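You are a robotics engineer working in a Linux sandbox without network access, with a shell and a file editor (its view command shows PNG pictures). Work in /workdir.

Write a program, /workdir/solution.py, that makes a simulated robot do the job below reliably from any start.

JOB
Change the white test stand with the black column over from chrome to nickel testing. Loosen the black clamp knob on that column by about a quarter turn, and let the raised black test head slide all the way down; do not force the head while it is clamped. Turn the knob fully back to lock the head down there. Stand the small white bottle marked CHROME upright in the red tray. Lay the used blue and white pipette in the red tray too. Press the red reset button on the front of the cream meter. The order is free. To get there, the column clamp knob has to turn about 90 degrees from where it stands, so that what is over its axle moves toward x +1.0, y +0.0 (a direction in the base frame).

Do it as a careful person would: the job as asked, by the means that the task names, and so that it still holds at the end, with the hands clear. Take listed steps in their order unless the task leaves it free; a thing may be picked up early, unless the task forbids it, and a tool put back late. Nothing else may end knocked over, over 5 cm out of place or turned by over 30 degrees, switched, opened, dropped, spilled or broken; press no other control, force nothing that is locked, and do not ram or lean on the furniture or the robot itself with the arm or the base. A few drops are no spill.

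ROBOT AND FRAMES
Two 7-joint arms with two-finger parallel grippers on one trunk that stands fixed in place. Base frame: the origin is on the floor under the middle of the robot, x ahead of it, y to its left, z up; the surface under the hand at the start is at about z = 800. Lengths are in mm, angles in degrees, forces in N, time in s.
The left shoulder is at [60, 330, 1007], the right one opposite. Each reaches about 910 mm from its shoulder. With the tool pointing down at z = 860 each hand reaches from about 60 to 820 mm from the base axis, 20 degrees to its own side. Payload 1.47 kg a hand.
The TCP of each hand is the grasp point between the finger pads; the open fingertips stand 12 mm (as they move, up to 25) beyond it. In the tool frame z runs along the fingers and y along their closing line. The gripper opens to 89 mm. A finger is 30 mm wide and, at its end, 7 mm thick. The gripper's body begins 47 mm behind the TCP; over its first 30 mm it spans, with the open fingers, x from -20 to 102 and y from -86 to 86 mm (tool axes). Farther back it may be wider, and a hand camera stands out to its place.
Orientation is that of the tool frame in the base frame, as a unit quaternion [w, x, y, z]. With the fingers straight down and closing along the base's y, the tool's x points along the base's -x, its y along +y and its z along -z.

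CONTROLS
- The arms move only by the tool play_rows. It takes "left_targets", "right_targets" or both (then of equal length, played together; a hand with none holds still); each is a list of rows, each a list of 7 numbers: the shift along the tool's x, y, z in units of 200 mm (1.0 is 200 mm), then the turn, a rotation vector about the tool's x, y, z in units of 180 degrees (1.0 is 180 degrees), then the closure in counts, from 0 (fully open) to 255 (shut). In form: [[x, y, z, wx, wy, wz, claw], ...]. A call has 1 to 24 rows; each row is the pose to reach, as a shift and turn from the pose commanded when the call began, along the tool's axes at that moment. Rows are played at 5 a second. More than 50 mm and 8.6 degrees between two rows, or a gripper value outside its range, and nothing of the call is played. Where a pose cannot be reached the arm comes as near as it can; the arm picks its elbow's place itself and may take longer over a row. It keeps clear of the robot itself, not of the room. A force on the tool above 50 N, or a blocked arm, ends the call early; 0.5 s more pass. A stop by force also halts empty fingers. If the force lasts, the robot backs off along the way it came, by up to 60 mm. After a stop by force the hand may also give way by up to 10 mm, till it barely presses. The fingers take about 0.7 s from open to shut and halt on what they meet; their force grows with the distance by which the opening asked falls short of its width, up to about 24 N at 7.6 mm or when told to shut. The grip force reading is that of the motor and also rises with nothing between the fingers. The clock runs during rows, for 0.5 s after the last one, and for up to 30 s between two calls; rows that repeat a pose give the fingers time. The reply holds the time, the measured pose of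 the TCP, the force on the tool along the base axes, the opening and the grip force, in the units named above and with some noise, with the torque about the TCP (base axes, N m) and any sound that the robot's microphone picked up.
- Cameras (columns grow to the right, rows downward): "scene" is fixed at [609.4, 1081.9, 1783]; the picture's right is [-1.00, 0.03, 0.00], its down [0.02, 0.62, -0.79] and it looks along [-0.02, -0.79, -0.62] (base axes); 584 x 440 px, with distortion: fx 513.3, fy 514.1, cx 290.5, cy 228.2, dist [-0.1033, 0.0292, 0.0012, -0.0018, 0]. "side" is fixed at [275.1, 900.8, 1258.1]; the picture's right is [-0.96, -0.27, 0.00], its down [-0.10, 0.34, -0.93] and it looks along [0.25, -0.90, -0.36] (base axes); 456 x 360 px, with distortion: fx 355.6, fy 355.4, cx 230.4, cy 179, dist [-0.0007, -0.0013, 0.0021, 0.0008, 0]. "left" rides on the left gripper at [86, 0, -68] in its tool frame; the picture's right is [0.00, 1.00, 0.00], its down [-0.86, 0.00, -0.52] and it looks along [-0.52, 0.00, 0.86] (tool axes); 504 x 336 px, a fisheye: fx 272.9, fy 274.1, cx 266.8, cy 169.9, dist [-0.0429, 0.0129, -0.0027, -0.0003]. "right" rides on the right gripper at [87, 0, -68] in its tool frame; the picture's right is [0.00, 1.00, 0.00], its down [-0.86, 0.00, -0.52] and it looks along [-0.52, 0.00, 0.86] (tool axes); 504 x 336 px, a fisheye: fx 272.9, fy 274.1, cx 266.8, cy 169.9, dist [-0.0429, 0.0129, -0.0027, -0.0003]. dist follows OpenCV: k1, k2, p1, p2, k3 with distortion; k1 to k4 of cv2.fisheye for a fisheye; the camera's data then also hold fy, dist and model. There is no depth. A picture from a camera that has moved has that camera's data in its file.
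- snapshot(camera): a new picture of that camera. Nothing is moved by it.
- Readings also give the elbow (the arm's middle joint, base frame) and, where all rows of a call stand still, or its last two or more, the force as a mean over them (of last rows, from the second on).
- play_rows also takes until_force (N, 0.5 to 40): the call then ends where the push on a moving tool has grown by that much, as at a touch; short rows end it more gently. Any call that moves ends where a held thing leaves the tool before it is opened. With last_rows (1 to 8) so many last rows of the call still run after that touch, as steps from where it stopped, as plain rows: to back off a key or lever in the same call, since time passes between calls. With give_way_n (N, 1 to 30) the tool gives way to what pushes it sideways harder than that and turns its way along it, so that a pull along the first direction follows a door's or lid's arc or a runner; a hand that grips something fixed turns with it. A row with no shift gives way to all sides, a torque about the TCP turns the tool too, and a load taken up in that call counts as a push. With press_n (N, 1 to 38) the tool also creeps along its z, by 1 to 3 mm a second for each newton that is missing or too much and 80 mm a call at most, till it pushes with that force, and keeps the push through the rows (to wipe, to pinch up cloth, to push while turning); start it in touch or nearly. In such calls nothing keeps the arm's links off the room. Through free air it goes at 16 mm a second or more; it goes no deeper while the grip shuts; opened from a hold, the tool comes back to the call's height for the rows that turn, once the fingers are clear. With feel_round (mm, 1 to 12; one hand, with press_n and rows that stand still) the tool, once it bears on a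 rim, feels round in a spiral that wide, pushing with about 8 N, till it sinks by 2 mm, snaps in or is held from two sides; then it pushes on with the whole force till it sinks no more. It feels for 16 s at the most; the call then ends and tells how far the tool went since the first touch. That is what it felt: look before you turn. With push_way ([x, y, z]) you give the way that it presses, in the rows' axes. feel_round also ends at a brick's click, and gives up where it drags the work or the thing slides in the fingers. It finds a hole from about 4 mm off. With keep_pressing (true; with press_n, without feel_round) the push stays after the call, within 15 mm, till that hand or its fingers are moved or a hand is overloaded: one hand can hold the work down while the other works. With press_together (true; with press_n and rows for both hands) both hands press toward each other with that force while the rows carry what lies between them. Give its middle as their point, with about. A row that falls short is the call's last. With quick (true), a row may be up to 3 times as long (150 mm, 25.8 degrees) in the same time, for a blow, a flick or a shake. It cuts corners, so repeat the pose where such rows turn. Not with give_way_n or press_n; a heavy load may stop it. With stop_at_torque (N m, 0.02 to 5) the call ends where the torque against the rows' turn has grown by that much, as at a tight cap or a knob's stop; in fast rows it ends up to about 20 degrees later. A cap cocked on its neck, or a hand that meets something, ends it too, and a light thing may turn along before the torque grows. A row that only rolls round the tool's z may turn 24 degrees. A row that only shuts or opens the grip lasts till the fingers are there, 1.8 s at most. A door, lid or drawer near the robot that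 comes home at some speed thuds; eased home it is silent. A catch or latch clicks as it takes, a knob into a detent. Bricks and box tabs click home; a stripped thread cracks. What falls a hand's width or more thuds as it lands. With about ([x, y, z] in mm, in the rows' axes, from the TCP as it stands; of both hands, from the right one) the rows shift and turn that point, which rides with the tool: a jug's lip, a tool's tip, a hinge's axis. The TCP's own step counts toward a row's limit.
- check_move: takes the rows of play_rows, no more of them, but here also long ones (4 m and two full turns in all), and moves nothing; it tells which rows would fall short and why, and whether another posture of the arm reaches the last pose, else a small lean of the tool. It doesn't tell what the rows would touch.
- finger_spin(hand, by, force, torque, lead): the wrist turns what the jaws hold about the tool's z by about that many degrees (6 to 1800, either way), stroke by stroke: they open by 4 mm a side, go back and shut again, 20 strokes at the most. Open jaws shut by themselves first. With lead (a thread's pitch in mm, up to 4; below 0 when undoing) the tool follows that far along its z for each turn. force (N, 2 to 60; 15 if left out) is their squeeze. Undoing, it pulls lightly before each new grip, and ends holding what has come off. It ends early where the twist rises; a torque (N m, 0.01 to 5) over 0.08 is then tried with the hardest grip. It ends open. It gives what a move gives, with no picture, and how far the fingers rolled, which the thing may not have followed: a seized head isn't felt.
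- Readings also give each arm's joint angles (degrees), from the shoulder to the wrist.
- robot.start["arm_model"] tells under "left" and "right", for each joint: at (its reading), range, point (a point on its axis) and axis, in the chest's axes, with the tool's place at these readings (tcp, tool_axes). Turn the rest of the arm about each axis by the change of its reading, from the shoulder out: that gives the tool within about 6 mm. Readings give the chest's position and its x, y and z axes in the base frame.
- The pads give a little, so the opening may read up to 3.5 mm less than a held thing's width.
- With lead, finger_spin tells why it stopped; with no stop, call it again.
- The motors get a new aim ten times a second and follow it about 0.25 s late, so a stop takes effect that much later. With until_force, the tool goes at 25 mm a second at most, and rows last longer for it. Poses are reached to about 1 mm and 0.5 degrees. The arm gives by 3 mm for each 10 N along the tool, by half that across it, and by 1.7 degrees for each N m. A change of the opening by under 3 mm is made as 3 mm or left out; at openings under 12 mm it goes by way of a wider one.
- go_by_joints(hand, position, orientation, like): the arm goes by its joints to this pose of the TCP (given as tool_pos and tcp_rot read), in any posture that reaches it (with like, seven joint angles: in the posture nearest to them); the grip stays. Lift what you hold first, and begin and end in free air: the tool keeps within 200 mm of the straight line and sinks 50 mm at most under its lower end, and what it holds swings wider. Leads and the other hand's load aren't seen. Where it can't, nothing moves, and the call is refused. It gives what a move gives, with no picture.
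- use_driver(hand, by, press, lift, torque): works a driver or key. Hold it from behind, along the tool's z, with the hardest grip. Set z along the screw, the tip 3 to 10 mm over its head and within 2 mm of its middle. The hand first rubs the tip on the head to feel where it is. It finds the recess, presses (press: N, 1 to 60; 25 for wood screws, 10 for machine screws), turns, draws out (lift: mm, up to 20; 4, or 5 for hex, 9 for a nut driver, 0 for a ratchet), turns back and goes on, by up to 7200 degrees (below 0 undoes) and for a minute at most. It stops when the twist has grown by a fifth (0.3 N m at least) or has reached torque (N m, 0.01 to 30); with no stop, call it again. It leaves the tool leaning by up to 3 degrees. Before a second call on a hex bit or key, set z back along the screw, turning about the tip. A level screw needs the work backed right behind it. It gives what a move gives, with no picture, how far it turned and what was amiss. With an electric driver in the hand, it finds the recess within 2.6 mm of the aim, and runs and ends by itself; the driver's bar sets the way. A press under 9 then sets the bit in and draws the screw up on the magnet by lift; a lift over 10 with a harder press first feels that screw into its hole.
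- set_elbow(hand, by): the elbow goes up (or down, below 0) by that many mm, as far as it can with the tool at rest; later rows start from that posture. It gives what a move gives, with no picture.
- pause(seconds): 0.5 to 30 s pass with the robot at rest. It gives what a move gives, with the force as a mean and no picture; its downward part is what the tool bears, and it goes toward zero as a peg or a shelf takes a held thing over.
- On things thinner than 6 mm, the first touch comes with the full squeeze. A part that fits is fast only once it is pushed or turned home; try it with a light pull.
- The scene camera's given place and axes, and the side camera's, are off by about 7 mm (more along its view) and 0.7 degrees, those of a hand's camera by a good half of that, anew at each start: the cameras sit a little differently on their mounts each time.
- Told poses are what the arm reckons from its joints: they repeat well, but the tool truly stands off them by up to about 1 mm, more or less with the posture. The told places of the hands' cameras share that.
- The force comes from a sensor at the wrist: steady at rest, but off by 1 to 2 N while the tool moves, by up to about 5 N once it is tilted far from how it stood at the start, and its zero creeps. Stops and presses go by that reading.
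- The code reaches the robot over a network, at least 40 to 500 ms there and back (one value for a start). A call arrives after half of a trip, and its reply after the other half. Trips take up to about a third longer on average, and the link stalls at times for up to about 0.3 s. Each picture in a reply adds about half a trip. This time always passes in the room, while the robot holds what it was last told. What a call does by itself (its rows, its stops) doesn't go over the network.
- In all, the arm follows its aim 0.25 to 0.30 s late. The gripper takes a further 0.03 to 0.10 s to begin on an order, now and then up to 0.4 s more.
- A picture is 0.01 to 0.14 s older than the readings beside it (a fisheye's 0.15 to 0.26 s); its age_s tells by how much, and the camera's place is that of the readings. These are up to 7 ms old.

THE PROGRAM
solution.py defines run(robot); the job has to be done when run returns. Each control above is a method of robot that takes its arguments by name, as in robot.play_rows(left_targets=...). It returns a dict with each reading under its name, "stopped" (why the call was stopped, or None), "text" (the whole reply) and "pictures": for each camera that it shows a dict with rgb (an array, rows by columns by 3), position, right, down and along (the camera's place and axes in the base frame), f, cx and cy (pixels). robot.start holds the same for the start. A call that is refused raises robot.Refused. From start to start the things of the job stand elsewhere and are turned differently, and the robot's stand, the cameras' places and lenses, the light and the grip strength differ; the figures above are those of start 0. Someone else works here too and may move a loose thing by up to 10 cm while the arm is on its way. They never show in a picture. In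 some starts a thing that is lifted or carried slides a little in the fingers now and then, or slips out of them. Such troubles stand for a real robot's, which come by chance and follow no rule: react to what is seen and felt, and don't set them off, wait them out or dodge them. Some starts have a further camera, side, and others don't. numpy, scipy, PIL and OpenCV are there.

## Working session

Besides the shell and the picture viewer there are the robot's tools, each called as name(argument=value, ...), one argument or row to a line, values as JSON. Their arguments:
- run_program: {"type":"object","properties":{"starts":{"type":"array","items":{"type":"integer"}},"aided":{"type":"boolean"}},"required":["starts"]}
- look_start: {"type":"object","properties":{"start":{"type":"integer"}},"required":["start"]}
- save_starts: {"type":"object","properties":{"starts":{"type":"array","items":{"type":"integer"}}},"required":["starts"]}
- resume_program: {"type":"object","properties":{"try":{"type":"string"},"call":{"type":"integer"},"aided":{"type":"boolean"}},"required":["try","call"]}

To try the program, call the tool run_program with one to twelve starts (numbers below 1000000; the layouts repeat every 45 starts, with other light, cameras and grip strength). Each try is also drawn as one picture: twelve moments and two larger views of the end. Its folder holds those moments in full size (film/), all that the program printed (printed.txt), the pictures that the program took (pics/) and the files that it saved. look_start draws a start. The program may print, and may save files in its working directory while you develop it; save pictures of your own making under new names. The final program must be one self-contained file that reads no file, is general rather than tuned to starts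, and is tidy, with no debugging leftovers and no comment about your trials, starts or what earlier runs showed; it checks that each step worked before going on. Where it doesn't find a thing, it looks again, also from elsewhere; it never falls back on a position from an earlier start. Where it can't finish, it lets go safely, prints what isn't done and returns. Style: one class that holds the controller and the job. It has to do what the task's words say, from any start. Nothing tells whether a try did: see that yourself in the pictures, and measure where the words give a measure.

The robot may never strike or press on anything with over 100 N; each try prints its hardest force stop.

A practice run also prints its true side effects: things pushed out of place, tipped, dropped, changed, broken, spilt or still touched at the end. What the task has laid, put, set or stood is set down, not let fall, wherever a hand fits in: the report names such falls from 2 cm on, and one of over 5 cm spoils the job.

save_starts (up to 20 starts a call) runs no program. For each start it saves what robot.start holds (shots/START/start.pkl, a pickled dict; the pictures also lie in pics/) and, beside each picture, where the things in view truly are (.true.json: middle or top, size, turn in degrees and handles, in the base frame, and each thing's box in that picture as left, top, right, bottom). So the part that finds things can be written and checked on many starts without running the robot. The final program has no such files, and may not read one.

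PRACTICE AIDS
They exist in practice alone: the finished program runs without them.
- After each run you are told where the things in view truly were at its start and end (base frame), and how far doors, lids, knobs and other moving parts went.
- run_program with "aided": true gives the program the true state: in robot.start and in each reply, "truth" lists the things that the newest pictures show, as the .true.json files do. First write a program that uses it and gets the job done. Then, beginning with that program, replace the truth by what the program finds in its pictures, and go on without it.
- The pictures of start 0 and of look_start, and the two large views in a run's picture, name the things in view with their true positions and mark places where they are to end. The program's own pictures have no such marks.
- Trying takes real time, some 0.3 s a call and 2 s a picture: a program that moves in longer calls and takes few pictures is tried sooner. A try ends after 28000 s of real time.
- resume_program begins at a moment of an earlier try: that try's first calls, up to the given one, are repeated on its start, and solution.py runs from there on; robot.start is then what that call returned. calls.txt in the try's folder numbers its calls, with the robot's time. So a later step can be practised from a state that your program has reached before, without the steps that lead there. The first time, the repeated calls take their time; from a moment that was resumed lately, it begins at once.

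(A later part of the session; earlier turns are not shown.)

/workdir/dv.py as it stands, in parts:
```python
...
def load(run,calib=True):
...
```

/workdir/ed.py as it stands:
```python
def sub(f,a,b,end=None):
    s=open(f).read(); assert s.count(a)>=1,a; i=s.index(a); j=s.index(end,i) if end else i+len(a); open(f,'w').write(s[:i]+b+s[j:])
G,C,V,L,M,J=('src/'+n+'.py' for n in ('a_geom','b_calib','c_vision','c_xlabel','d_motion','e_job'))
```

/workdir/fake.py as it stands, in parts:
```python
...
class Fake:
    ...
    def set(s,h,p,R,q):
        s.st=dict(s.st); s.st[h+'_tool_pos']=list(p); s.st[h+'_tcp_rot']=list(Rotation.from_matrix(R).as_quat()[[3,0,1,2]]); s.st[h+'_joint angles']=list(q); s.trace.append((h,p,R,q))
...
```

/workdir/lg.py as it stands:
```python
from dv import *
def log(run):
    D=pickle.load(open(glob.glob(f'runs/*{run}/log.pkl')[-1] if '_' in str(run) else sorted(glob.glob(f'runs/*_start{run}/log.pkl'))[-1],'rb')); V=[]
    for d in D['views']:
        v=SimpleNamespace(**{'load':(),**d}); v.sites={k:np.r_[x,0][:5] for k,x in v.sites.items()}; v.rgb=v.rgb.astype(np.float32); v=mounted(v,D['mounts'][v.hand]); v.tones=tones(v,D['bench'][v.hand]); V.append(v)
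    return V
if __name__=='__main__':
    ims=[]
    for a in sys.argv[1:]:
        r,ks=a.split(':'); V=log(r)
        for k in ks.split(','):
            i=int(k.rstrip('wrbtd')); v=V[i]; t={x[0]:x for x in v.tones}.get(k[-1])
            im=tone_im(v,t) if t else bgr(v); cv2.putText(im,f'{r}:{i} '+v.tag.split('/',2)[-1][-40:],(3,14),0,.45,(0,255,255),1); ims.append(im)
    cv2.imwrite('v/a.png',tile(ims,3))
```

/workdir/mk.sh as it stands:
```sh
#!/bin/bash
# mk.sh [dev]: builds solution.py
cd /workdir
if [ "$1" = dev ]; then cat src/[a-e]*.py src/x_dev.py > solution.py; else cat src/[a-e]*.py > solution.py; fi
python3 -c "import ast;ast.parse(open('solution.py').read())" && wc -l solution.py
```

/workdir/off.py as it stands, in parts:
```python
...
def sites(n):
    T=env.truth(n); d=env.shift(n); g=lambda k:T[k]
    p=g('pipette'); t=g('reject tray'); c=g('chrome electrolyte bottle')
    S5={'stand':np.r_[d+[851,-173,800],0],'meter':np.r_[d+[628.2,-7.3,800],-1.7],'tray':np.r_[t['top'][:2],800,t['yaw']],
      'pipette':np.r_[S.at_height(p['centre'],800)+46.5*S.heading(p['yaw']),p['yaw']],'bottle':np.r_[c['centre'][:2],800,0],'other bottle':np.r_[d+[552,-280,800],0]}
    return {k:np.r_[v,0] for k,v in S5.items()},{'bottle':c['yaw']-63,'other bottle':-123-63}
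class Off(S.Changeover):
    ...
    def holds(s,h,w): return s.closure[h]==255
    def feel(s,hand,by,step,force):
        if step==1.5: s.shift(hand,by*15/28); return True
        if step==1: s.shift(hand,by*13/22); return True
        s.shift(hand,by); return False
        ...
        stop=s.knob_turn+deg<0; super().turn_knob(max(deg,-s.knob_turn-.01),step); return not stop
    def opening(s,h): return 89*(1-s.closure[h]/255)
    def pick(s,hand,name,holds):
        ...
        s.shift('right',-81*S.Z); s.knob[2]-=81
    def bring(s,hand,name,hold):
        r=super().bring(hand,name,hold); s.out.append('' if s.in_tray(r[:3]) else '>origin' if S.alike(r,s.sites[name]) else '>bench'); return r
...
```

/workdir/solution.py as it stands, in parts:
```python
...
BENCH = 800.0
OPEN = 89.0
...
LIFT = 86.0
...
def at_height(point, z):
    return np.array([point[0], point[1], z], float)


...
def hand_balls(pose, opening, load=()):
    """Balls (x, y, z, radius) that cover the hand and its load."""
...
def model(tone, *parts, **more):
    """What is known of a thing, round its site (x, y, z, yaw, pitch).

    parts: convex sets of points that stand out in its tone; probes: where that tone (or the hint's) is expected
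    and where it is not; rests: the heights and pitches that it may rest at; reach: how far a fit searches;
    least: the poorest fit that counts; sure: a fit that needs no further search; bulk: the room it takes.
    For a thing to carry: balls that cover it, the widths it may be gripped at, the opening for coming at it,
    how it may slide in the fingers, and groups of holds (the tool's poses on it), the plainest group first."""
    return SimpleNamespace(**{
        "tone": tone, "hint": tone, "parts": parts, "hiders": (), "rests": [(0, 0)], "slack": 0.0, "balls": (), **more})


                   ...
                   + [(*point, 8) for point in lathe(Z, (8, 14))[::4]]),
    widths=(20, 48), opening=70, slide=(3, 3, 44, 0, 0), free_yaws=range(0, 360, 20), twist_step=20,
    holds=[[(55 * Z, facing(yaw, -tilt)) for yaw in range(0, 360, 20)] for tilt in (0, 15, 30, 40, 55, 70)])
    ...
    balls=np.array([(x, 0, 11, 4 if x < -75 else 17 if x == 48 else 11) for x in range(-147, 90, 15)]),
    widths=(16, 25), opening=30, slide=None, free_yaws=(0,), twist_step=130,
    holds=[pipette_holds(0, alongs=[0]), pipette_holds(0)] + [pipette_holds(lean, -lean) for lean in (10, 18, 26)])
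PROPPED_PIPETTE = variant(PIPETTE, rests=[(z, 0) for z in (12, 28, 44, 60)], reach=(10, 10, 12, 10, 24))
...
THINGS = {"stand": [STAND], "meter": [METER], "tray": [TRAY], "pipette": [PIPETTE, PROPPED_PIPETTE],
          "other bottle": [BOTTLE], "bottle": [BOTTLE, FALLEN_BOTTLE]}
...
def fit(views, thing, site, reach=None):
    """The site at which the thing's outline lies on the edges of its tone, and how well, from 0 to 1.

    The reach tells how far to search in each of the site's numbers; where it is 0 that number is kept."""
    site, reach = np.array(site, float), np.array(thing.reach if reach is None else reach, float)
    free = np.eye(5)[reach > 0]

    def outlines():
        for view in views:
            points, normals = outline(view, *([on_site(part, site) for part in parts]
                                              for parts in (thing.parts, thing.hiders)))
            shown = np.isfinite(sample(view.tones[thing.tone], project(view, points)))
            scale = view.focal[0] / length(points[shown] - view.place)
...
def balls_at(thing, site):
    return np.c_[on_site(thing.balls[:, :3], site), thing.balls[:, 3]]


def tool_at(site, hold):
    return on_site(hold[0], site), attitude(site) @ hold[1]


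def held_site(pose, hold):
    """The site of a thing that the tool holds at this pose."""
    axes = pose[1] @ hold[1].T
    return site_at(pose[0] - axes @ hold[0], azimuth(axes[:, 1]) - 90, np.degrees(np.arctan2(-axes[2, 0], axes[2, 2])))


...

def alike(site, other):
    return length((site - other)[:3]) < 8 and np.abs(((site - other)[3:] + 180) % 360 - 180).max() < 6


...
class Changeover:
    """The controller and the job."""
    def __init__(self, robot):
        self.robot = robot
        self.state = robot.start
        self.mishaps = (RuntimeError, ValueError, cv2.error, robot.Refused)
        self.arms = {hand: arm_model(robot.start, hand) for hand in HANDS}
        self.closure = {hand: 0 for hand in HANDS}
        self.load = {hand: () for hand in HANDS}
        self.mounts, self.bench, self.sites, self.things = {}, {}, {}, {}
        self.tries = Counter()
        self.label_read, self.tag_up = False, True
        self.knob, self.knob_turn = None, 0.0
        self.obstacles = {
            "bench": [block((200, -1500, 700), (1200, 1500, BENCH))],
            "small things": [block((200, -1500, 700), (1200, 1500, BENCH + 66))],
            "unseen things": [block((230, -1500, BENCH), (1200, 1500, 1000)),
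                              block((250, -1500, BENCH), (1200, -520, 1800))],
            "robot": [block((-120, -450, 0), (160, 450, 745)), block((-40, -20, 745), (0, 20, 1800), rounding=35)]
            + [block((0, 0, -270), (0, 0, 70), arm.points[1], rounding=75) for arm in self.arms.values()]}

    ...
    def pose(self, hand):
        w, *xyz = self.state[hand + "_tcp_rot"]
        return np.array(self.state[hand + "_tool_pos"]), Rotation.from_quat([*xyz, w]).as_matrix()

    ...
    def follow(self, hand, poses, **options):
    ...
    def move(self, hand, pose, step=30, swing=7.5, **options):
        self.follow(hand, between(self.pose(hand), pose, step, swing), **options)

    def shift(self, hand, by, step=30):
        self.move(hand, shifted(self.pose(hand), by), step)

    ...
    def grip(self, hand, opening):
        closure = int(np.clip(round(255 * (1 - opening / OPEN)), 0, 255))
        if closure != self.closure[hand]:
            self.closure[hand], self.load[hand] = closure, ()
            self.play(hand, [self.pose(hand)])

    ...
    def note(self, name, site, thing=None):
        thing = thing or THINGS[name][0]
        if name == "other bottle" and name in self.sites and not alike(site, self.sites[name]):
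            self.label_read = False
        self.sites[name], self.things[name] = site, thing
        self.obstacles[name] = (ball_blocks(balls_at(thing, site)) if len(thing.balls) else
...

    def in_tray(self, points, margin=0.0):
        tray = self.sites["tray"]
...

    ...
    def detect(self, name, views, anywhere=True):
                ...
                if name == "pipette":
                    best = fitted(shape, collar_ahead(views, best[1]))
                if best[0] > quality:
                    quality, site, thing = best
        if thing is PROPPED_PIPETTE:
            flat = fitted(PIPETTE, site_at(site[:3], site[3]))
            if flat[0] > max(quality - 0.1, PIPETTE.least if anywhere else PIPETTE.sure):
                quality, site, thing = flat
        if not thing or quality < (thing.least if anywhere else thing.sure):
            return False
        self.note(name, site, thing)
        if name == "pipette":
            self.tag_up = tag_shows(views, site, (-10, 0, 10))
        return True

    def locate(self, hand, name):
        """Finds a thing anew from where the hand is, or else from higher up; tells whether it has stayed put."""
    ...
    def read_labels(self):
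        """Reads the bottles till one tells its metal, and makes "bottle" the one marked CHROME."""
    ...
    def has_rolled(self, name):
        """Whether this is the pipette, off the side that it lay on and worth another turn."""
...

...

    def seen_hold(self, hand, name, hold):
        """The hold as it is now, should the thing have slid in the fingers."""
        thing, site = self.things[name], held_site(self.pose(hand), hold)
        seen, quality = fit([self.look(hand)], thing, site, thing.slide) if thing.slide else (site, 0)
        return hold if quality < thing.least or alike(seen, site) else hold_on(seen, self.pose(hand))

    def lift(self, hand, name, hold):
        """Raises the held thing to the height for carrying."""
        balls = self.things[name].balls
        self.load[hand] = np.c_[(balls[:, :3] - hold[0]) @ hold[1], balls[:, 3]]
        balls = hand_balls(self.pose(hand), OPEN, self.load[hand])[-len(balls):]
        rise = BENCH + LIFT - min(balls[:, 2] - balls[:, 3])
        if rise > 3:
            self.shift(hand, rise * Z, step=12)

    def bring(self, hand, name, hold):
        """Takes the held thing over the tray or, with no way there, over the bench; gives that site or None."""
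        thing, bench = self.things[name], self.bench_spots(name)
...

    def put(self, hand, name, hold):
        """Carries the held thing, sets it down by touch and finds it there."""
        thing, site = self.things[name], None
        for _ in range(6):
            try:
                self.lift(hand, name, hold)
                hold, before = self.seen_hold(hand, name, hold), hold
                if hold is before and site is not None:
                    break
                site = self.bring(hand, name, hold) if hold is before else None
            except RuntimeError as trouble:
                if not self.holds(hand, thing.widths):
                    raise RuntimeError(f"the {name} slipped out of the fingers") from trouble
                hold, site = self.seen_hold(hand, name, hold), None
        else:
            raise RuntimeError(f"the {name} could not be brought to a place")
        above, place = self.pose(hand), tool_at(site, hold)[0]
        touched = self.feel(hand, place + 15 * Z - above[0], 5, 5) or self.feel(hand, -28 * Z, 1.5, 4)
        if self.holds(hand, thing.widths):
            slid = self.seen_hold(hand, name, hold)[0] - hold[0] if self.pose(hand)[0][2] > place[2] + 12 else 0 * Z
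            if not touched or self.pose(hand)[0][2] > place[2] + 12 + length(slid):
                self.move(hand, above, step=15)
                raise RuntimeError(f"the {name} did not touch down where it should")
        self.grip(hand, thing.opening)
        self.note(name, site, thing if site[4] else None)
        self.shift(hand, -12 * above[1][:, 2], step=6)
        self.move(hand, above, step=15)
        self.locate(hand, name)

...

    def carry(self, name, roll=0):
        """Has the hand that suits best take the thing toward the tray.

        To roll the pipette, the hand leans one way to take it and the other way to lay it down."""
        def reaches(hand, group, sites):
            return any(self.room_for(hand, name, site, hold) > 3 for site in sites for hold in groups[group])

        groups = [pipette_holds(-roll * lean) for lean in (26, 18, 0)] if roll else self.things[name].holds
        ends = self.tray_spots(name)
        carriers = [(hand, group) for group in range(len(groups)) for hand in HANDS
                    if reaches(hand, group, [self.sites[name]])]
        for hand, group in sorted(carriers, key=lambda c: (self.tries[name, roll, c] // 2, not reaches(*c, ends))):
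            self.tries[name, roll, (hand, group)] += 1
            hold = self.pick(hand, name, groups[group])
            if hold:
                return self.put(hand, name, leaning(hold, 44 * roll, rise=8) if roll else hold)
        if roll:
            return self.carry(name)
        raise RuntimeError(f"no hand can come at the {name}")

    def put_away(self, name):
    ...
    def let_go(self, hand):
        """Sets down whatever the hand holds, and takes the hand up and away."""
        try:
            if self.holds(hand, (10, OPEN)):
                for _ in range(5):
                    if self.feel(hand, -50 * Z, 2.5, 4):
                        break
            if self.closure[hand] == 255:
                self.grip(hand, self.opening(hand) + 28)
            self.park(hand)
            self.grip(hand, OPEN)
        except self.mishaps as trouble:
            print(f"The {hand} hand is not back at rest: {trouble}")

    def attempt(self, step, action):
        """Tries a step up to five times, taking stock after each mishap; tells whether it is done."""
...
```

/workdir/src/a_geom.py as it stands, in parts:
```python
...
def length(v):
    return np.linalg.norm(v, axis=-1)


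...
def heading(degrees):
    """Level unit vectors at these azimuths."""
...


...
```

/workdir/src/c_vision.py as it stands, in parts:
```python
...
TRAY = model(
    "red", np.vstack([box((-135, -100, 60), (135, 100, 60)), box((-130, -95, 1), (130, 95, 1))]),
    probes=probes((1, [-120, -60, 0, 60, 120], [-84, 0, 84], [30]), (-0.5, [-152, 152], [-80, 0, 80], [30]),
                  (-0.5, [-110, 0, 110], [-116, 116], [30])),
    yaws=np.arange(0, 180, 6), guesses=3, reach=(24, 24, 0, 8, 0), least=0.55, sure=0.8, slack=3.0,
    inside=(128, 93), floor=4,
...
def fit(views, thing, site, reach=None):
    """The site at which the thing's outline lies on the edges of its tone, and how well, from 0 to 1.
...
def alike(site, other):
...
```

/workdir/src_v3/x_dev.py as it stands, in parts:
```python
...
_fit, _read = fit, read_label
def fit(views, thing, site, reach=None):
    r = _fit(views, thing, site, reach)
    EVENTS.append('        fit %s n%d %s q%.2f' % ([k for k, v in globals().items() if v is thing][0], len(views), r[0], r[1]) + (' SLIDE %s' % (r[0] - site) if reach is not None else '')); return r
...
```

View /workdir/v/a.png

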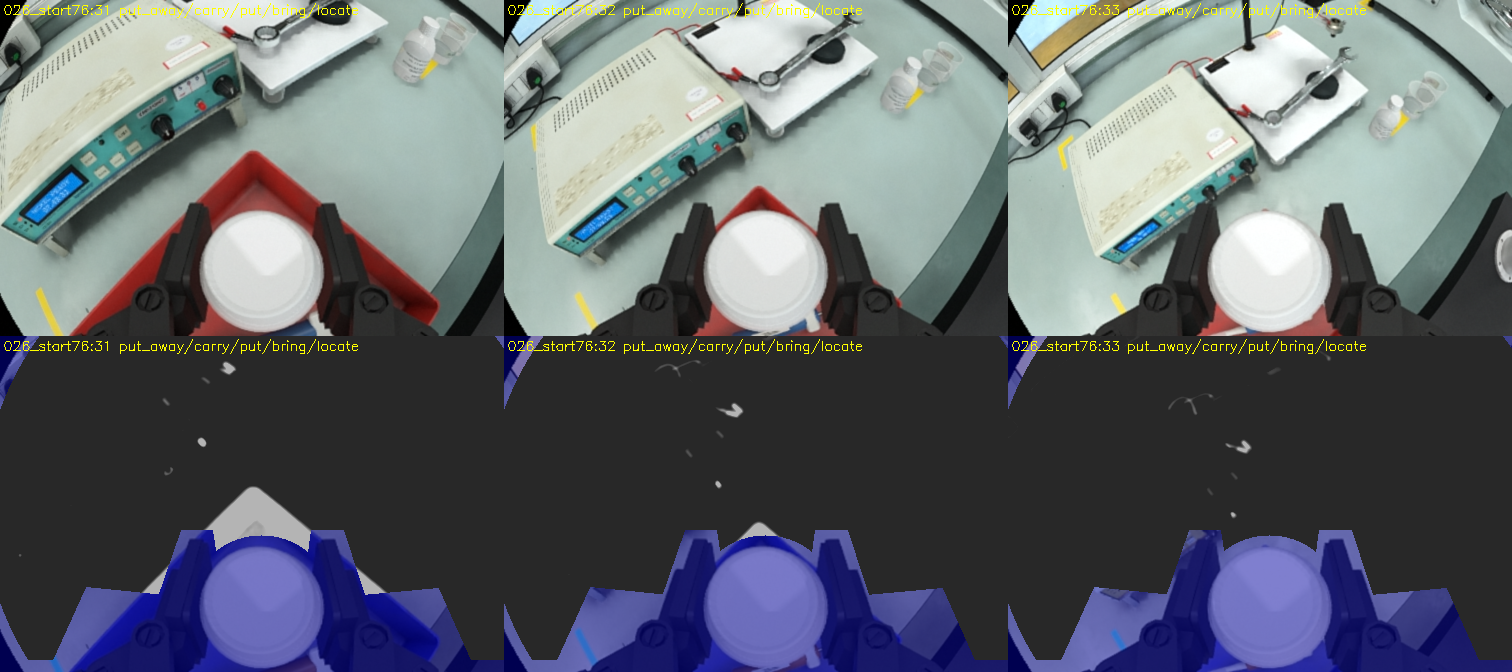

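```bash
cd /workdir; export OMP_NUM_THREADS=1 OPENBLAS_NUM_THREADS=1; cat > t17.py <<'E'
from lg import *
import glob,os
from multiprocessing import Pool
def one(d):
    rng=np.random.default_rng(len(d)+int(d[-2:].strip('t'))); V=log(os.path.basename(d)); good=[]; bad=[]
    for i,v in enumerate(V):
        if v.tag.endswith('bring/locate') and v.tool[0][2]<990:
            s=v.sites['tray']; s2,q=fit([v],TRAY,s); good.append((q,alike(s,s2),len(v.load)))
            for _ in range(14):
                p=s+np.r_[rng.uniform(25,100)*heading(rng.uniform(0,360)),rng.uniform(-20,20)*rng.integers(2),0]
                s3,q=fit([v],TRAY,p); bad.append((q,alike(p,s3),alike(s3,s2),length((s3-s2)[:2])))
    return good,bad
R=Pool(2).map(one,[d for d in sorted(glob.glob('runs/02[1-6]_*')+glob.glob('runs/019_*')) if os.path.exists(d+'/log.pkl')])
good=np.array([g for r in R for g in r[0]]); bad=np.array([b for r in R for b in r[1]])
np.set_printoptions(precision=2)
print(np.sort(good[good[:,1]>0,0])); print('not alike',good[good[:,1]==0])
w=bad[bad[:,2]==0]; print(len(bad),len(w)); print('wrong & alike prior',np.sort(w[w[:,1]>0,0])[::-1][:15]); print('wrong',w[np.argsort(-w[:,0])][:15])
E
time python3 t17.py
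```

```text
[0.58 0.59 0.61 0.62 0.63 0.63 0.66 0.68 0.69 0.7  0.7  0.71 0.73 0.74 0.78 0.82 0.83 0.84 0.84 0.84 0.84 0.85 0.85 0.85 0.85 0.86 0.86 0.86 0.86 0.86 0.86
 0.86 0.87 0.87 0.87 0.87 0.87 0.87 0.87 0.88 0.88 0.88 0.88 0.88 0.88 0.88 0.89 0.89 0.89 0.89 0.89 0.89 0.89 0.9  0.9  0.9  0.9  0.91 0.91 0.91 0.92]
not alike [[ 0.6  0.  12. ]]
868 573
wrong & alike prior [0.66 0.62 0.61 0.51 0.39 0.35 0.32 0.24 0.22 0.19 0.17 0.16 0.05]
wrong [[ 0.85  0.    0.   33.03]
 [ 0.73  0.    0.   24.38]
 [ 0.73  0.    0.   24.4 ]
 [ 0.73  0.    0.   24.4 ]
 [ 0.71  0.    0.   46.21]
 [ 0.7   0.    0.   37.74]
 [ 0.7   0.    0.   18.85]
 [ 0.7   0.    0.   79.29]
 [ 0.7   0.    0.   42.36]
 [ 0.69  0.    0.   57.8 ]
 [ 0.68  0.    0.   40.32]
 [ 0.68  0.    0.   24.13]
 [ 0.68  0.    0.   25.21]
 [ 0.68  0.    0.   32.24]
 [ 0.68  0.    0.   46.85]]
real	0m28.588s
user	0m44.125s
sys	0m5.456s
```

```bash
cd /workdir; for f in runs/*/events.txt; do grep -B6 -H "left the tool" $f | grep -v "fit\|look" | awk '{print}' | sed 's/\/events.txt[-:] */ /; s/  */ /g' | grep "left the tool" | cut -c6-130; done; ls runs/*/events.txt | wc -l; grep -H SLIDE runs/*/events.txt | awk -F'SLIDE' '{s=$2; gsub(/[\[\]]/,"",s); split(s,a," "); if ((a[3]<-8||a[3]>8) ) print $0}' | sed 's/\/events.txt: */ /; s/  */ /g' | cut -c6-130 | head -30
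```

```text
015_start55 195.7 14.0 play follow l 7 [443.6 -95.4 905.6] F [-0.1 0.1 -0.9] w 23.5 stopped in row 5 (left hand): the held th
016_start57 136.9 10.0 play follow l 8 [ 380.5 -185.8 874. ] F [ 0. -0.4 0.2] w 0.0 stopped in row 5 (left hand): the held th
019_start60 118.9 14.2 play follow l 8 [ 362.6 -111.2 894. ] F [-0.3 0.1 0.2] w 0.0 stopped in row 6 (left hand): the held th
019_start60 349.9 20.7 play follow r 8 [336.9 -99.6 905.9] F [0. 0.4 0.2] w 0.0 stopped in row 7 (right hand): the held thing
019_start60 657.9 29.5 play follow r 8 [321.9 -91.8 900.7] F [-0.5 -0.6 -0.9] w 0.0 stopped in row 5 (right hand): the held t
019_start63 106.0 12.9 play follow l 16 [413. 96.7 920.1] F [-0.2 0. -0.3] w 0.0 stopped in row 7 (left hand): the held thing
022_start64 106.5 11.1 play follow l 8 [327.9 2.8 902.8] F [-0.2 0.6 -0.3] w 0.0 stopped in row 7 (left hand): the held thing
024_start73 109.6 10.9 play follow l 8 [ 490.3 -104.4 874.9] F [-0.1 0.1 -0.1] w 0.0 stopped in row 5 (left hand): the held t
025_start49 111.1 9.3 play follow l 17 [400.5 161. 926.1] F [0. 0.4 0. ] w 0.0 stopped in row 6 (left hand): the held thing l
026_start49 757.8 20.0 play follow r 8 [ 580.9 -419.1 924.7] F [ 0.3 0.2 -1.3] w 22.6 stopped in row 7 (right hand): the held
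026_start49 762.1 20.4 play follow r 22 [ 581. -420.6 1053.9] F [ 0.3 -0.1 -0.4] w 0.0 stopped in row 5 (right hand): the hel
54
019_start63 fit BOTTLE n1 [365.3 298. 846.1 79.9 0.1] q0.23 SLIDE [ -0.8 -1.2 -41.9 0. 0. ]
024_start68 fit BOTTLE n1 [ 402.1 -423.7 844.7 0.1 0.3] q0.17 SLIDE [ -0.4 0.3 -41.6 0. 0. ]
024_start68 fit BOTTLE n1 [ 436.2 275.4 844.1 -260.1 -0.1] q0.19 SLIDE [ -0.9 -1.4 -46.3 0. 0. ]
024_start69 fit BOTTLE n1 [ 339.4 -337.9 846.7 0.3 -0.1] q0.13 SLIDE [ -1.9 5.1 -39.1 0. 0. ]
024_start69 fit BOTTLE n1 [408.6 426.4 860. 20.1 0.2] q0.08 SLIDE [ -2.7 -4.4 -29.7 0. 0. ]
024_start78 fit BOTTLE n1 [ 389.3 -396.4 835.1 -0.1 -0.2] q0.10 SLIDE [ -0.6 0.5 -51.3 0. 0. ]
024_start78 fit BOTTLE n1 [343.1 305.1 841.6 79.7 -0.2] q0.21 SLIDE [ -3.3 -2.6 -48.8 0. 0. ]
025_start61 fit BOTTLE n1 [ 453.9 -281.3 864.6 -0.1 0.2] q0.17 SLIDE [ 2.2 -4.3 -20.3 0. 0. ]
026_start49 fit BOTTLE n1 [ 577.1 -422.8 856.9 -0.1 0. ] q0.00 SLIDE [ -3.8 -3.8 -12.8 0. 0. ]
026_start49 fit BOTTLE n1 [ 574.2 -424. 872.4 0. -0.1] q0.01 SLIDE [ -6.9 -4.4 -13.7 0. 0. ]
026_start76 fit BOTTLE n1 [ 430.3 90.4 1102.3 79.9 0.1] q0.15 SLIDE [-3.1 0.7 47.2 0. 0. ]
```

```bash
cd /workdir; grep -A22 -B3 "left the tool" runs/015_start55/events.txt | cut -c1-170; export OMP_NUM_THREADS=1; python3 lg.py 026_start49:76,77,78; grep -n "left the tool" -B1 -A3 runs/026_start49/calls.txt | cut -c1-400 | head -20
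```

```text
 187.9  14.0   play follow l 1 [443.6 -94.4 922.9] F [-0.2  0.1  0.2] w 70.5   
 191.9  14.0   play feel l 14 [443.2 -95.1 855.6] F [-0.1  0.   0.1] w 70.5   
 194.0  14.0   play grip l 1 [443.2 -95.2 854.7] F [ 0.1 -0.2  0.1] w 44.0   
 195.7  14.0   play follow l 7 [443.6 -95.4 905.6] F [-0.1  0.1 -0.9] w 23.5  stopped in row 5 (left hand): the held thing left the tool; the commanded pose is now the me
 197.7  14.0   play feel l 20 [443.7 -95.7 898.2] F [ 0.  -0.4  0.4] w 23.5  stopped in row 6 (left hand): the force on the tool changed by as much as was asked; the comm
 199.6  14.0   play grip l 1 [443.9 -94.7 898.1] F [ 0.  -0.1  0.1] w 51.2   
 204.3  14.0   play follow l 17 [ 359.9  199.9 1149.8] F [-0.1 -0.2 -0.1] w 51.2   
 208.0  14.0   play follow l 12 [ 171.1  399.9 1149.3] F [-0.1  0.  -0.1] w 51.2   
 209.7  14.1   play grip l 1 [ 171.1  399.8 1149.3] F [-0.1 -0.2  0.1] w 88.8   
 213.4  14.1   play follow l 12 [ 358.9  199.9 1151.5] F [-0.1  0.   0. ] w 88.8   
 217.4  14.1   play follow l 13 [ 329.9  150.5 1180.1] F [ 0.1  0.1 -0.1] w 88.8   
 217.4  14.1 look 15 left work/take_stock/survey [ 329.9  150.5 1180.1]
 223.2  14.2   play follow l 22 [ 432.9  149.3 1104. ] F [-0.2 -0.4  0.2] w 88.8   
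 225.2  14.2   play follow l 3 [ 441.4  150.5 1096.8] F [-0.1 -0.2  0.1] w 88.8   
 225.2  14.2 look 16 left work/take_stock/survey [ 441.4  150.5 1096.8]
 229.2  14.2   play follow l 11 [ 441.5  419.6 1097.1] F [-0.1 -0.1  0.1] w 88.8   
 229.2  14.2 look 17 left work/take_stock/survey [ 441.5  419.6 1097.1]
 234.0  14.3   play follow l 15 [ 359.8  199.5 1148.9] F [0.1 0.1 0. ] w 88.8   
 237.8  14.3   play follow l 12 [ 170.9  400.5 1149.5] F [ 0.1 -0.1  0. ] w 88.8   
 241.5  14.3   play follow r 12 [ 360.  -199.9 1149.4] F [ 0.   0.  -0.3] w 88.8   
 245.0  14.3   play follow r 11 [ 330.8 -350.  1179.5] F [-0.2  0.1 -0.1] w 88.8   
 245.0  14.4 look 18 right work/take_stock/survey [ 330.8 -350.  1179.5]
 249.4  14.4   play follow r 13 [ 328.7  -50.3 1179.6] F [-0.2  0.  -0.1] w 88.8   
 249.4  14.4 look 19 right work/take_stock/survey [ 328.7  -50.3 1179.6]
 255.4  14.5   play follow r 22 [ 423.5  -58.5 1110.1] F [-0.4  0.4 -0.1] w 88.8   
 257.7  14.5   play follow r 5 [ 441.9  -59.7 1096.2] F [-0.5  0.3 -0.2] w 88.8   
```

View /workdir/v/a.png

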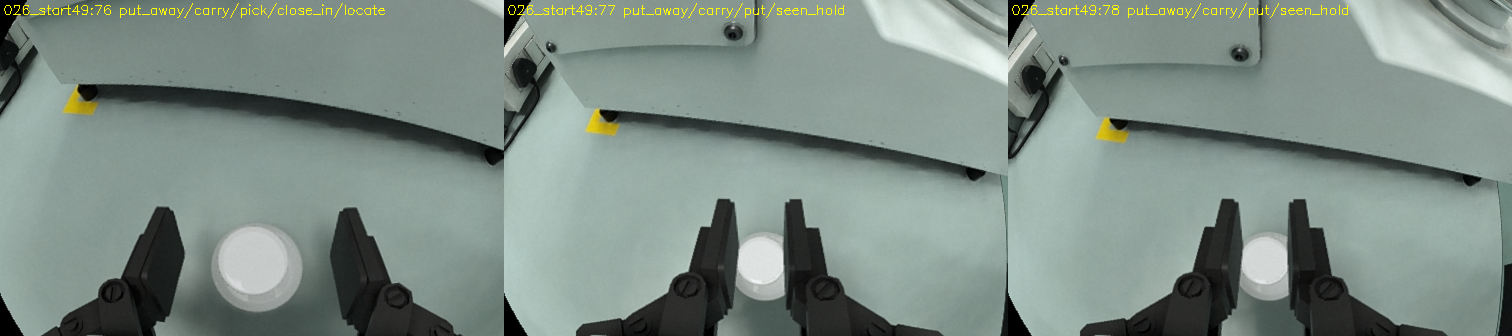

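```bash
cd /workdir; export OMP_NUM_THREADS=1 OPENBLAS_NUM_THREADS=1; python3 - <<'E'
from ed import *
sub(J,'''    def seen_hold(''','''    def lift(self, hand, name, hold):
        """Raises the held thing to the height for carrying; tells whether it was lower."""
        balls = self.things[name].balls
        self.load[hand] = np.c_[(balls[:, :3] - hold[0]) @ hold[1], balls[:, 3]]
        balls = hand_balls(self.pose(hand), OPEN, self.load[hand])[-len(balls):]
        rise = BENCH + LIFT - min(balls[:, 2] - balls[:, 3])
        if rise > 3:
            self.shift(hand, rise * Z, step=12)
        return rise > 3

''',end='    def bring(')
sub(J,'''    def put(self''','''    def touch_down(self, hand, name, place):
        """Lowers the held thing till it touches; tells whether it does so at this place, and else raises it again."""
        above = self.pose(hand)
        touched = self.feel(hand, place + 15 * Z - above[0], 5, 5) or self.feel(hand, -28 * Z, 1.5, 4)
        if touched and self.pose(hand)[0][2] < place[2] + self.things[name].sag:
            return True
        self.move(hand, above, step=15)
        return False

    def put(self, hand, name, hold):
        """Carries the held thing, minding the grip after each stage, sets it down and finds it there."""
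        thing, origin, site, down = self.things[name], self.pose(hand)[0], None, False
        for _ in range(12):
            if not self.holds(hand, thing.widths):
                self.dropped.add(name)
                raise RuntimeError(f"the {name} slipped out of the fingers")
            if down:
                break
            if name == "bottle" and self.opening(hand) < thing.narrowest_body and hold[0][2] < thing.top:
                if length((self.pose(hand)[0] - origin)[:2]) < 15:
                    raise RuntimeError("the bottle slid down to its cap")
                hold, site = (at_height(hold[0], thing.top), hold[1]), None
            with suppress(RuntimeError):
                if site is not None:
                    above, goal, site = self.pose(hand), site, None
                    down = self.touch_down(hand, name, tool_at(goal, hold)[0])
                elif not self.lift(hand, name, hold):
                    site = self.bring(hand, name, hold)
        else:
            raise RuntimeError(f"the {name} could not be brought to a place")
        self.grip(hand, thing.opening)
        self.dropped.discard(name)
        self.note(name, goal, thing if goal[4] else None)
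        self.shift(hand, -12 * above[1][:, 2], step=6)
        self.move(hand, above, step=15)
        self.locate(hand, name)

    def is_away(self, name):
        """Whether the thing has been set down in the tray and rests there as it should."""
        thing, site = self.things[name], self.sites[name]
        balls = balls_at(thing, site)
        rests_well = thing is THINGS[name][0] or thing is PROPPED_PIPETTE and balls[:, 2].max() < BENCH + 45
        return rests_well and self.in_tray(balls[:, :3]) and not self.has_rolled(name) and name not in self.dropped

''',end='    def carry(')
sub(M,"        self.tries = Counter()\n","        self.tries, self.dropped = Counter(), set()\n")
sub(V,"def held_site(","",end="def alike(")
sub(V,"widths=(20, 48), opening=70, slide=(3, 3, 44, 0, 0), free_yaws","widths=(20, 48), narrowest_body=38, top=97, opening=70, sag=26, free_yaws")
sub(V,"slide=None","sag=12")
sub(V,"how it may slide in the fingers, and","how far it may sag unnoticed, and")
sub(V,"def fit(views, thing, site, reach=None):","def fit(views, thing, site):")
sub(V,"    The reach tells how far","    The thing's reach tells how far")
sub(V,"np.array(thing.reach if reach is None else reach, float)","np.array(thing.reach, float)")
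sub(J,'''        if not thing or quality < (thing.least if anywhere else thing.sure):
            return False
''','''        if not thing or quality < thing.least:
            return False
        if not anywhere and quality < thing.sure - 0.1 * alike(site, self.sites[name]):
            return False
''')
sub('src/x_dev.py','def fit(views, thing, site, reach=None):\n    r = _fit(views, thing, site, reach)','def fit(views, thing, site, reach=None):\n    r = _fit(views, thing, site)')
E
./mk.sh dev; python3 off.py - 0 4 5 14 24 31| cut -c1-200; grep -n "def detect" -A40 solution.py
```

```text
1473 solution.py
0 p:l0  L L L b:l0 rows 650 swing 13 gap 193 looks 18 8s Could not stand the chrome bottle in the tray yet: the bottle slid down to its cap | The left hand is not back at rest: the left hand has no fr
4 p:l0  L b:r40 rows 528 swing 17 gap 193 looks 16 8s Could not stand the chrome bottle in the tray yet: the bottle slid down to its cap | The right hand is not back at rest: the right hand has no fre
5 p:l0  L L b:l0 rows 568 swing 19 gap 193 looks 17 8s Could not stand the chrome bottle in the tray yet: the bottle slid down to its cap | The left hand is not back at rest: the left hand has no free
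14 p:l10  L b:r0 rows 500 swing 13 gap 157 looks 16 9s Could not stand the chrome bottle in the tray yet: the bottle slid down to its cap | The right hand is not back at rest: the right hand has no fr
24 p:l0  L L b:l15 rows 594 swing 13 gap 193 looks 17 9s Could not stand the chrome bottle in the tray yet: the bottle slid down to its cap | The left hand is not back at rest: the left hand has no fr
31 p:l0  L b:r0 rows 501 swing 20 gap 193 looks 16 9s Could not stand the chrome bottle in the tray yet: the bottle slid down to its cap | The right hand is not back at rest: the right hand has no fre
896:    def detect(self, name, views, anywhere=True):
897-        """Looks for a thing where it was last seen, or else anywhere in the views; tells whether it is there."""
898-        others = self.blocks(ignore=set(self.obstacles) - ({"stand", "meter", "bottle", "other bottle"} - {name}))
899-
900-        def taken(thing, site):
901-            return len(thing.balls) and gaps(np.array([[*on_site(20 * Z, site), 0]]), np.array(others)).min() < 12
902-
903-        def fitted(thing, site):
904-            if len(thing.balls) and not thing.reach[2]:
905-                floor = BENCH + TRAY.floor * self.in_tray(site[:3])
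906-                site = site_at(at_height(site, floor + thing.rests[0][0]), *site[3:])
907-            site, quality = (site, 0.0) if taken(thing, site) else fit(views, thing, site)
908-            return 0.0 if taken(thing, site) else quality, site, thing
909-
910-        quality, site, thing = fitted(self.things[name], self.sites[name]) if name in self.sites else (0, None, None)
911-        for shape in THINGS[name] if anywhere else ():
912-            if not thing or quality < thing.sure:
913-                best = max((fitted(shape, guess) for guess in likely_sites(views, shape)), key=lambda found: found[0])
914-                if name == "pipette":
915-                    best = fitted(shape, collar_ahead(views, best[1]))
916-                if best[0] > quality:
917-                    quality, site, thing = best
918-        if thing is PROPPED_PIPETTE:
919-            flat = fitted(PIPETTE, site_at(site[:3], site[3]))
920-            if flat[0] > max(quality - 0.1, PIPETTE.least if anywhere else PIPETTE.sure):
921-                quality, site, thing = flat
922-        if not thing or quality < thing.least:
923-            return False
924-        if not anywhere and quality < thing.sure - 0.1 * alike(site, self.sites[name]):
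925-            return False
926-        self.note(name, site, thing)
927-        if name == "pipette":
928-            self.tag_up = tag_shows(views, site, (-10, 0, 10))
929-        return True
930-
931-    def locate(self, hand, name):
932-        """Finds a thing anew from where the hand is, or else from higher up; tells whether it has stayed put."""
933-        before, start = self.sites[name], self.pose(hand)
934-        for height in (0, 1020, 1110):
935-            if height:
936-                way = self.plan(hand, [(at_height(start[0], height), start[1])], ignore=self.obstacles)
```

```bash
cd /workdir; export OMP_NUM_THREADS=1 OPENBLAS_NUM_THREADS=1; python3 - <<'E'
from ed import *
sub(J,'''                self.grip(hand, self.opening(hand) + 28)
''','''                self.grip(hand, self.opening(hand) + 28)
            below = BENCH + 130 - self.pose(hand)[0][2]
            if below > 0:
                self.shift(hand, below * Z, step=10)
''')
sub('off.py',"return 89*(1-s.closure[h]/255)","return 44 if s.closure[h]==255 else 89*(1-s.closure[h]/255)")
E
./mk.sh dev; python3 off.py - 0 4 5 14 24 31| cut -c1-200
cat > stage_slide.py <<'E'
def stage(c):
    """the bottle is gripped 40 mm too high, as after a slide; in odd layouts it is told only once under way"""
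    late = int(c.sites['bottle'][1]) % 2; print('late', late)
    c.attempt('p', lambda: c.put_away('pipette')); c.read_labels()
    def put(hand, name, hold):
        del c.put
        c.grip(hand, 70); c.shift(hand, 41 * Z, step=10); c.grip(hand, 0); print('cap', c.opening(hand))
        if late:
            real = c.opening; c.opening = lambda h: 44 if h == hand else real(h); follow = c.follow
            def cut(h, poses, **k):
                if len(poses) > 10:
                    follow(h, poses[:5]); del c.opening, c.follow; raise RuntimeError('staged')
                follow(h, poses, **k)
            c.shift(hand, 70 * Z, step=12); c.follow = cut
        else: c.shift(hand, 30 * Z, step=12)
        return c.put(hand, name, hold)
    c.put = put
    Changeover.change_head = lambda s: None
E
cat stage_slide.py >> solution.py
```

```text
1476 solution.py
0 p:l0  L L L b:l0  btn:r p32 y0 rows 1085 swing 13 gap 19 looks 23 2s 
4 p:l0  L b:r40  btn:r p32 y0 rows 968 swing 138 gap 18 looks 21 2s 
5 p:l0  L L b:l0  btn:r p32 y0 rows 1017 swing 30 gap 18 looks 22 2s 
14 p:l10  L b:r0  btn:r p32 y0 rows 931 swing 13 gap 16 looks 21 2s 
24 p:l0  L L b:l15  btn:r p32 y0 rows 1049 swing 13 gap 18 looks 22 2s 
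31 p:l0  L b:r0  btn:r p22 y-0 rows 919 swing 20 gap 18 looks 21 1s 
```

run_program(
  starts=[49,61,63],
  aided=true,
)

```text
start 49: the program ran to its end; ended at 571 s after 237 calls; force stops 0; side effects: none; picture: runs/027_start49/film.png
truly, at the start (base frame, mm): column clamp knob middle [801.0, -74.0, 1007.0], turned to 0.0 degrees (shut 0.0, open 180.0); test head middle [720.0, -137.0, 1019.0], slid to 90.0 (shut 0.0, open 100.0); chrome electrolyte bottle middle [582.0, -420.0, 847.0], turned -128.0 degrees; reject tray top [490.0, 480.0, 804.0], turned 82.0 degrees; pipette middle [396.0, 60.0, 810.0], turned -127.0 degrees; bottle cap middle [502.0, -180.0, 888.0], turned -123.0 degrees; test cell middle [663.0, -154.0, 971.0], slid to -2.0 (shut -2.0, open 4.0); nickel electrolyte bottle middle [502.0, -180.0, 847.0], turned -123.0 degrees; pipette plunger middle [321.0, -39.0, 811.0], slid to -0.0 (shut 0.0, open 15.0); water beaker middle [490.0, -284.0, 831.0], turned -138.0 degrees; spanner middle [632.0, -129.0, 856.0], turned -82.0 degrees; list key middle [585.0, 163.0, 879.0], slid to -0.0 (shut 0.0, open 2.0); waste beaker middle [485.0, -346.0, 831.0], turned -140.0 degrees; rubber pad middle [625.0, -138.0, 845.0], turned -90.0 degrees; end point knob middle [575.0, 131.0, 863.0], turned to 0.0 degrees (shut -60.0, open 60.0); balance knob middle [574.0, 67.0, 865.0], turned to 0.0 degrees (shut -120.0, open 120.0)
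truly, at the end (base frame, mm): column clamp knob middle [801.0, -74.0, 913.0], turned to 0.0 degrees (shut 0.0, open 180.0); test head middle [720.0, -137.0, 925.0], slid to -4.0 (shut 0.0, open 100.0); chrome electrolyte bottle middle [447.0, 406.0, 851.0], turned -9.0 degrees; reject tray top [490.0, 480.0, 804.0], turned 82.0 degrees; pipette middle [484.0, 493.0, 814.0], turned -66.0 degrees; reset button middle [575.0, 93.0, 860.0], slid to -0.0 (shut 0.0, open 2.0); anvil middle [428.0, -650.0, 1129.0], slid to -0.0 (shut -30.0, open 35.0); diamond indenter middle [428.0, -650.0, 1256.0], slid to -0.0 (shut 0.0, open 5.0); bottle cap middle [447.0, 406.0, 892.0], turned -9.0 degrees; handwheel middle [424.0, -650.0, 1009.0], turned to -0.0 degrees (shut -1350.0, open 1560.0)
truly, parts that move: column clamp knob turns from 0 (shut) to 180 (open) degrees: 0 at the start, 0 to 89.9 on the way, 0 at the end; test head slides from 0 (shut) to 100 (open) mm: 90 at the start, -4.1 to 90 on the way, -4 at the end; test cell slides from -2 (shut) to 4 (open) mm: -2 at the start, -2 to 4 on the way, 3.9 at the end; pipette plunger slides from 0 (shut) to 15 (open) mm: -0 at the start, -0 to -0 on the way, -0 at the end; list key slides from 0 (shut) to 2 (open) mm: -0 at the start, -0 to -0 on the way, -0 at the end; end point knob turns from -60 (shut) to 60 (open) degrees: 0 at the start, 0 to 0 on the way, 0 at the end; balance knob turns from -120 (shut) to 120 (open) degrees: 0 at the start, 0 to 0 on the way, 0 at the end; anvil slides from -30 (shut) to 35 (open) mm: -0 at the start, -0 to -0 on the way, -0 at the end
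late 0
Could not p yet: the pipette slipped out of the fingers
cap 23.8
Could not stand the chrome bottle in the tray yet: the bottle slid down to its cap
The changeover is done.

start 61: the program ran to its end; ended at 339 s after 156 calls; force stops 0; side effects: none; picture: runs/027_start61/film.png
truly, at the start (base frame, mm): column clamp knob middle [851.0, -174.0, 1007.0], turned to 0.0 degrees (shut 0.0, open 180.0); test head middle [770.0, -236.0, 1019.0], slid to 90.0 (shut 0.0, open 100.0); chrome electrolyte bottle middle [452.0, -278.0, 847.0], turned -51.0 degrees; reject tray top [484.0, 286.0, 804.0], turned 84.0 degrees; pipette middle [460.0, -77.0, 810.0], turned -159.0 degrees; bottle cap middle [452.0, -278.0, 888.0], turned -52.0 degrees; bottle cap middle [552.0, -280.0, 888.0], turned -123.0 degrees; pipette plunger middle [345.0, -122.0, 811.0], slid to -0.0 (shut 0.0, open 15.0); reject tray middle [484.0, 286.0, 830.0], turned 84.0 degrees; test cell middle [713.0, -254.0, 971.0], slid to -2.0 (shut -2.0, open 4.0); end point knob middle [625.0, 32.0, 863.0], turned to 0.0 degrees (shut -60.0, open 60.0); nickel electrolyte bottle middle [552.0, -280.0, 847.0], turned -123.0 degrees
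truly, at the end (base frame, mm): column clamp knob middle [852.0, -175.0, 913.0], turned to 0.0 degrees (shut 0.0, open 180.0); test head middle [770.0, -237.0, 925.0], slid to -3.6 (shut 0.0, open 100.0); chrome electrolyte bottle middle [436.0, 208.0, 851.0], turned -52.0 degrees; reject tray top [484.0, 286.0, 804.0], turned 84.0 degrees; pipette middle [490.0, 272.0, 814.0], turned 117.0 degrees; reset button middle [624.0, -7.0, 860.0], slid to -0.0 (shut 0.0, open 2.0); bottle cap middle [436.0, 208.0, 892.0], turned -52.0 degrees; pipette plunger middle [434.0, 383.0, 815.0], slid to -0.0 (shut 0.0, open 15.0)
truly, parts that move: column clamp knob turns from 0 (shut) to 180 (open) degrees: 0 at the start, 0 to 89.8 on the way, 0 at the end; test head slides from 0 (shut) to 100 (open) mm: 90 at the start, -4.1 to 90 on the way, -3.6 at the end; pipette plunger slides from 0 (shut) to 15 (open) mm: -0 at the start, -0 to -0 on the way, -0 at the end; test cell slides from -2 (shut) to 4 (open) mm: -2 at the start, -2 to 4 on the way, 3.5 at the end; end point knob turns from -60 (shut) to 60 (open) degrees: 0 at the start, 0 to 0 on the way, 0 at the end; balance knob turns from -120 (shut) to 120 (open) degrees: 0 at the start, 0 to 0 on the way, 0 at the end; left tilt foot turns from 0 (shut) to 95 (open) degrees: -0 at the start, -0 to -0 on the way, -0 at the end; right tilt foot turns from 0 (shut) to 95 (open) degrees: -0 at the start, -0 to -0 on the way, -0 at the end
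late 1
cap 24.4
The changeover is done.

start 63: the program ran to its end; ended at 332 s after 150 calls; force stops 0; side effects: none; picture: runs/027_start63/film.png
truly, at the start (base frame, mm): column clamp knob middle [801.0, -174.0, 1007.0], turned to 0.0 degrees (shut 0.0, open 180.0); test head middle [720.0, -236.0, 1019.0], slid to 90.0 (shut 0.0, open 100.0); chrome electrolyte bottle middle [676.0, -479.0, 847.0], turned -7.0 degrees; reject tray top [434.0, 343.0, 804.0], turned 2.0 degrees; pipette middle [455.0, -81.0, 810.0], turned 141.0 degrees; end point knob middle [575.0, 32.0, 863.0], turned to 0.0 degrees (shut -60.0, open 60.0); pipette plunger middle [358.0, -3.0, 811.0], slid to -0.0 (shut 0.0, open 15.0); balance knob middle [574.0, -33.0, 865.0], turned to 0.0 degrees (shut -120.0, open 120.0); bottle cap middle [502.0, -280.0, 888.0], turned -123.0 degrees; left tilt foot middle [584.0, 205.0, 819.0], turned to -0.0 degrees (shut 0.0, open 95.0); right tilt foot middle [577.0, -43.0, 819.0], turned to -0.0 degrees (shut 0.0, open 95.0); test cell middle [663.0, -254.0, 971.0], slid to -2.0 (shut -2.0, open 4.0)
truly, at the end (base frame, mm): column clamp knob middle [801.0, -174.0, 913.0], turned to 0.0 degrees (shut 0.0, open 180.0); test head middle [720.0, -236.0, 925.0], slid to -4.0 (shut 0.0, open 100.0); chrome electrolyte bottle middle [356.0, 293.0, 851.0], turned 63.0 degrees; reject tray top [434.0, 343.0, 804.0], turned 2.0 degrees; pipette middle [447.0, 335.0, 814.0], turned 150.0 degrees; reset button middle [574.0, -7.0, 860.0], slid to -0.0 (shut 0.0, open 2.0); bottle cap middle [356.0, 293.0, 892.0], turned 63.0 degrees; pipette plunger middle [339.0, 396.0, 815.0], slid to -0.0 (shut 0.0, open 15.0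); reject tray middle [434.0, 343.0, 830.0], turned 2.0 degrees; anvil middle [428.0, -750.0, 1129.0], slid to -0.0 (shut -30.0, open 35.0); bottle cap middle [502.0, -280.0, 888.0], turned -123.0 degrees
truly, parts that move: column clamp knob turns from 0 (shut) to 180 (open) degrees: 0 at the start, 0 to 90.2 on the way, 0 at the end; test head slides from 0 (shut) to 100 (open) mm: 90 at the start, -4.1 to 90 on the way, -4 at the end; end point knob turns from -60 (shut) to 60 (open) degrees: 0 at the start, 0 to 0 on the way, 0 at the end; pipette plunger slides from 0 (shut) to 15 (open) mm: -0 at the start, -0 to -0 on the way, -0 at the end; balance knob turns from -120 (shut) to 120 (open) degrees: 0 at the start, 0 to 0 on the way, 0 at the end; left tilt foot turns from 0 (shut) to 95 (open) degrees: -0 at the start, -0 to -0 on the way, -0 at the end; right tilt foot turns from 0 (shut) to 95 (open) degrees: -0 at the start, -0 to -0 on the way, -0 at the end; test cell slides from -2 (shut) to 4 (open) mm: -2 at the start, -2 to 4 on the way, 4 at the end
late 1
cap 24.4
The changeover is done.
```

```bash
cd /workdir; ./mk.sh dev
```

```text
1476 solution.py
```

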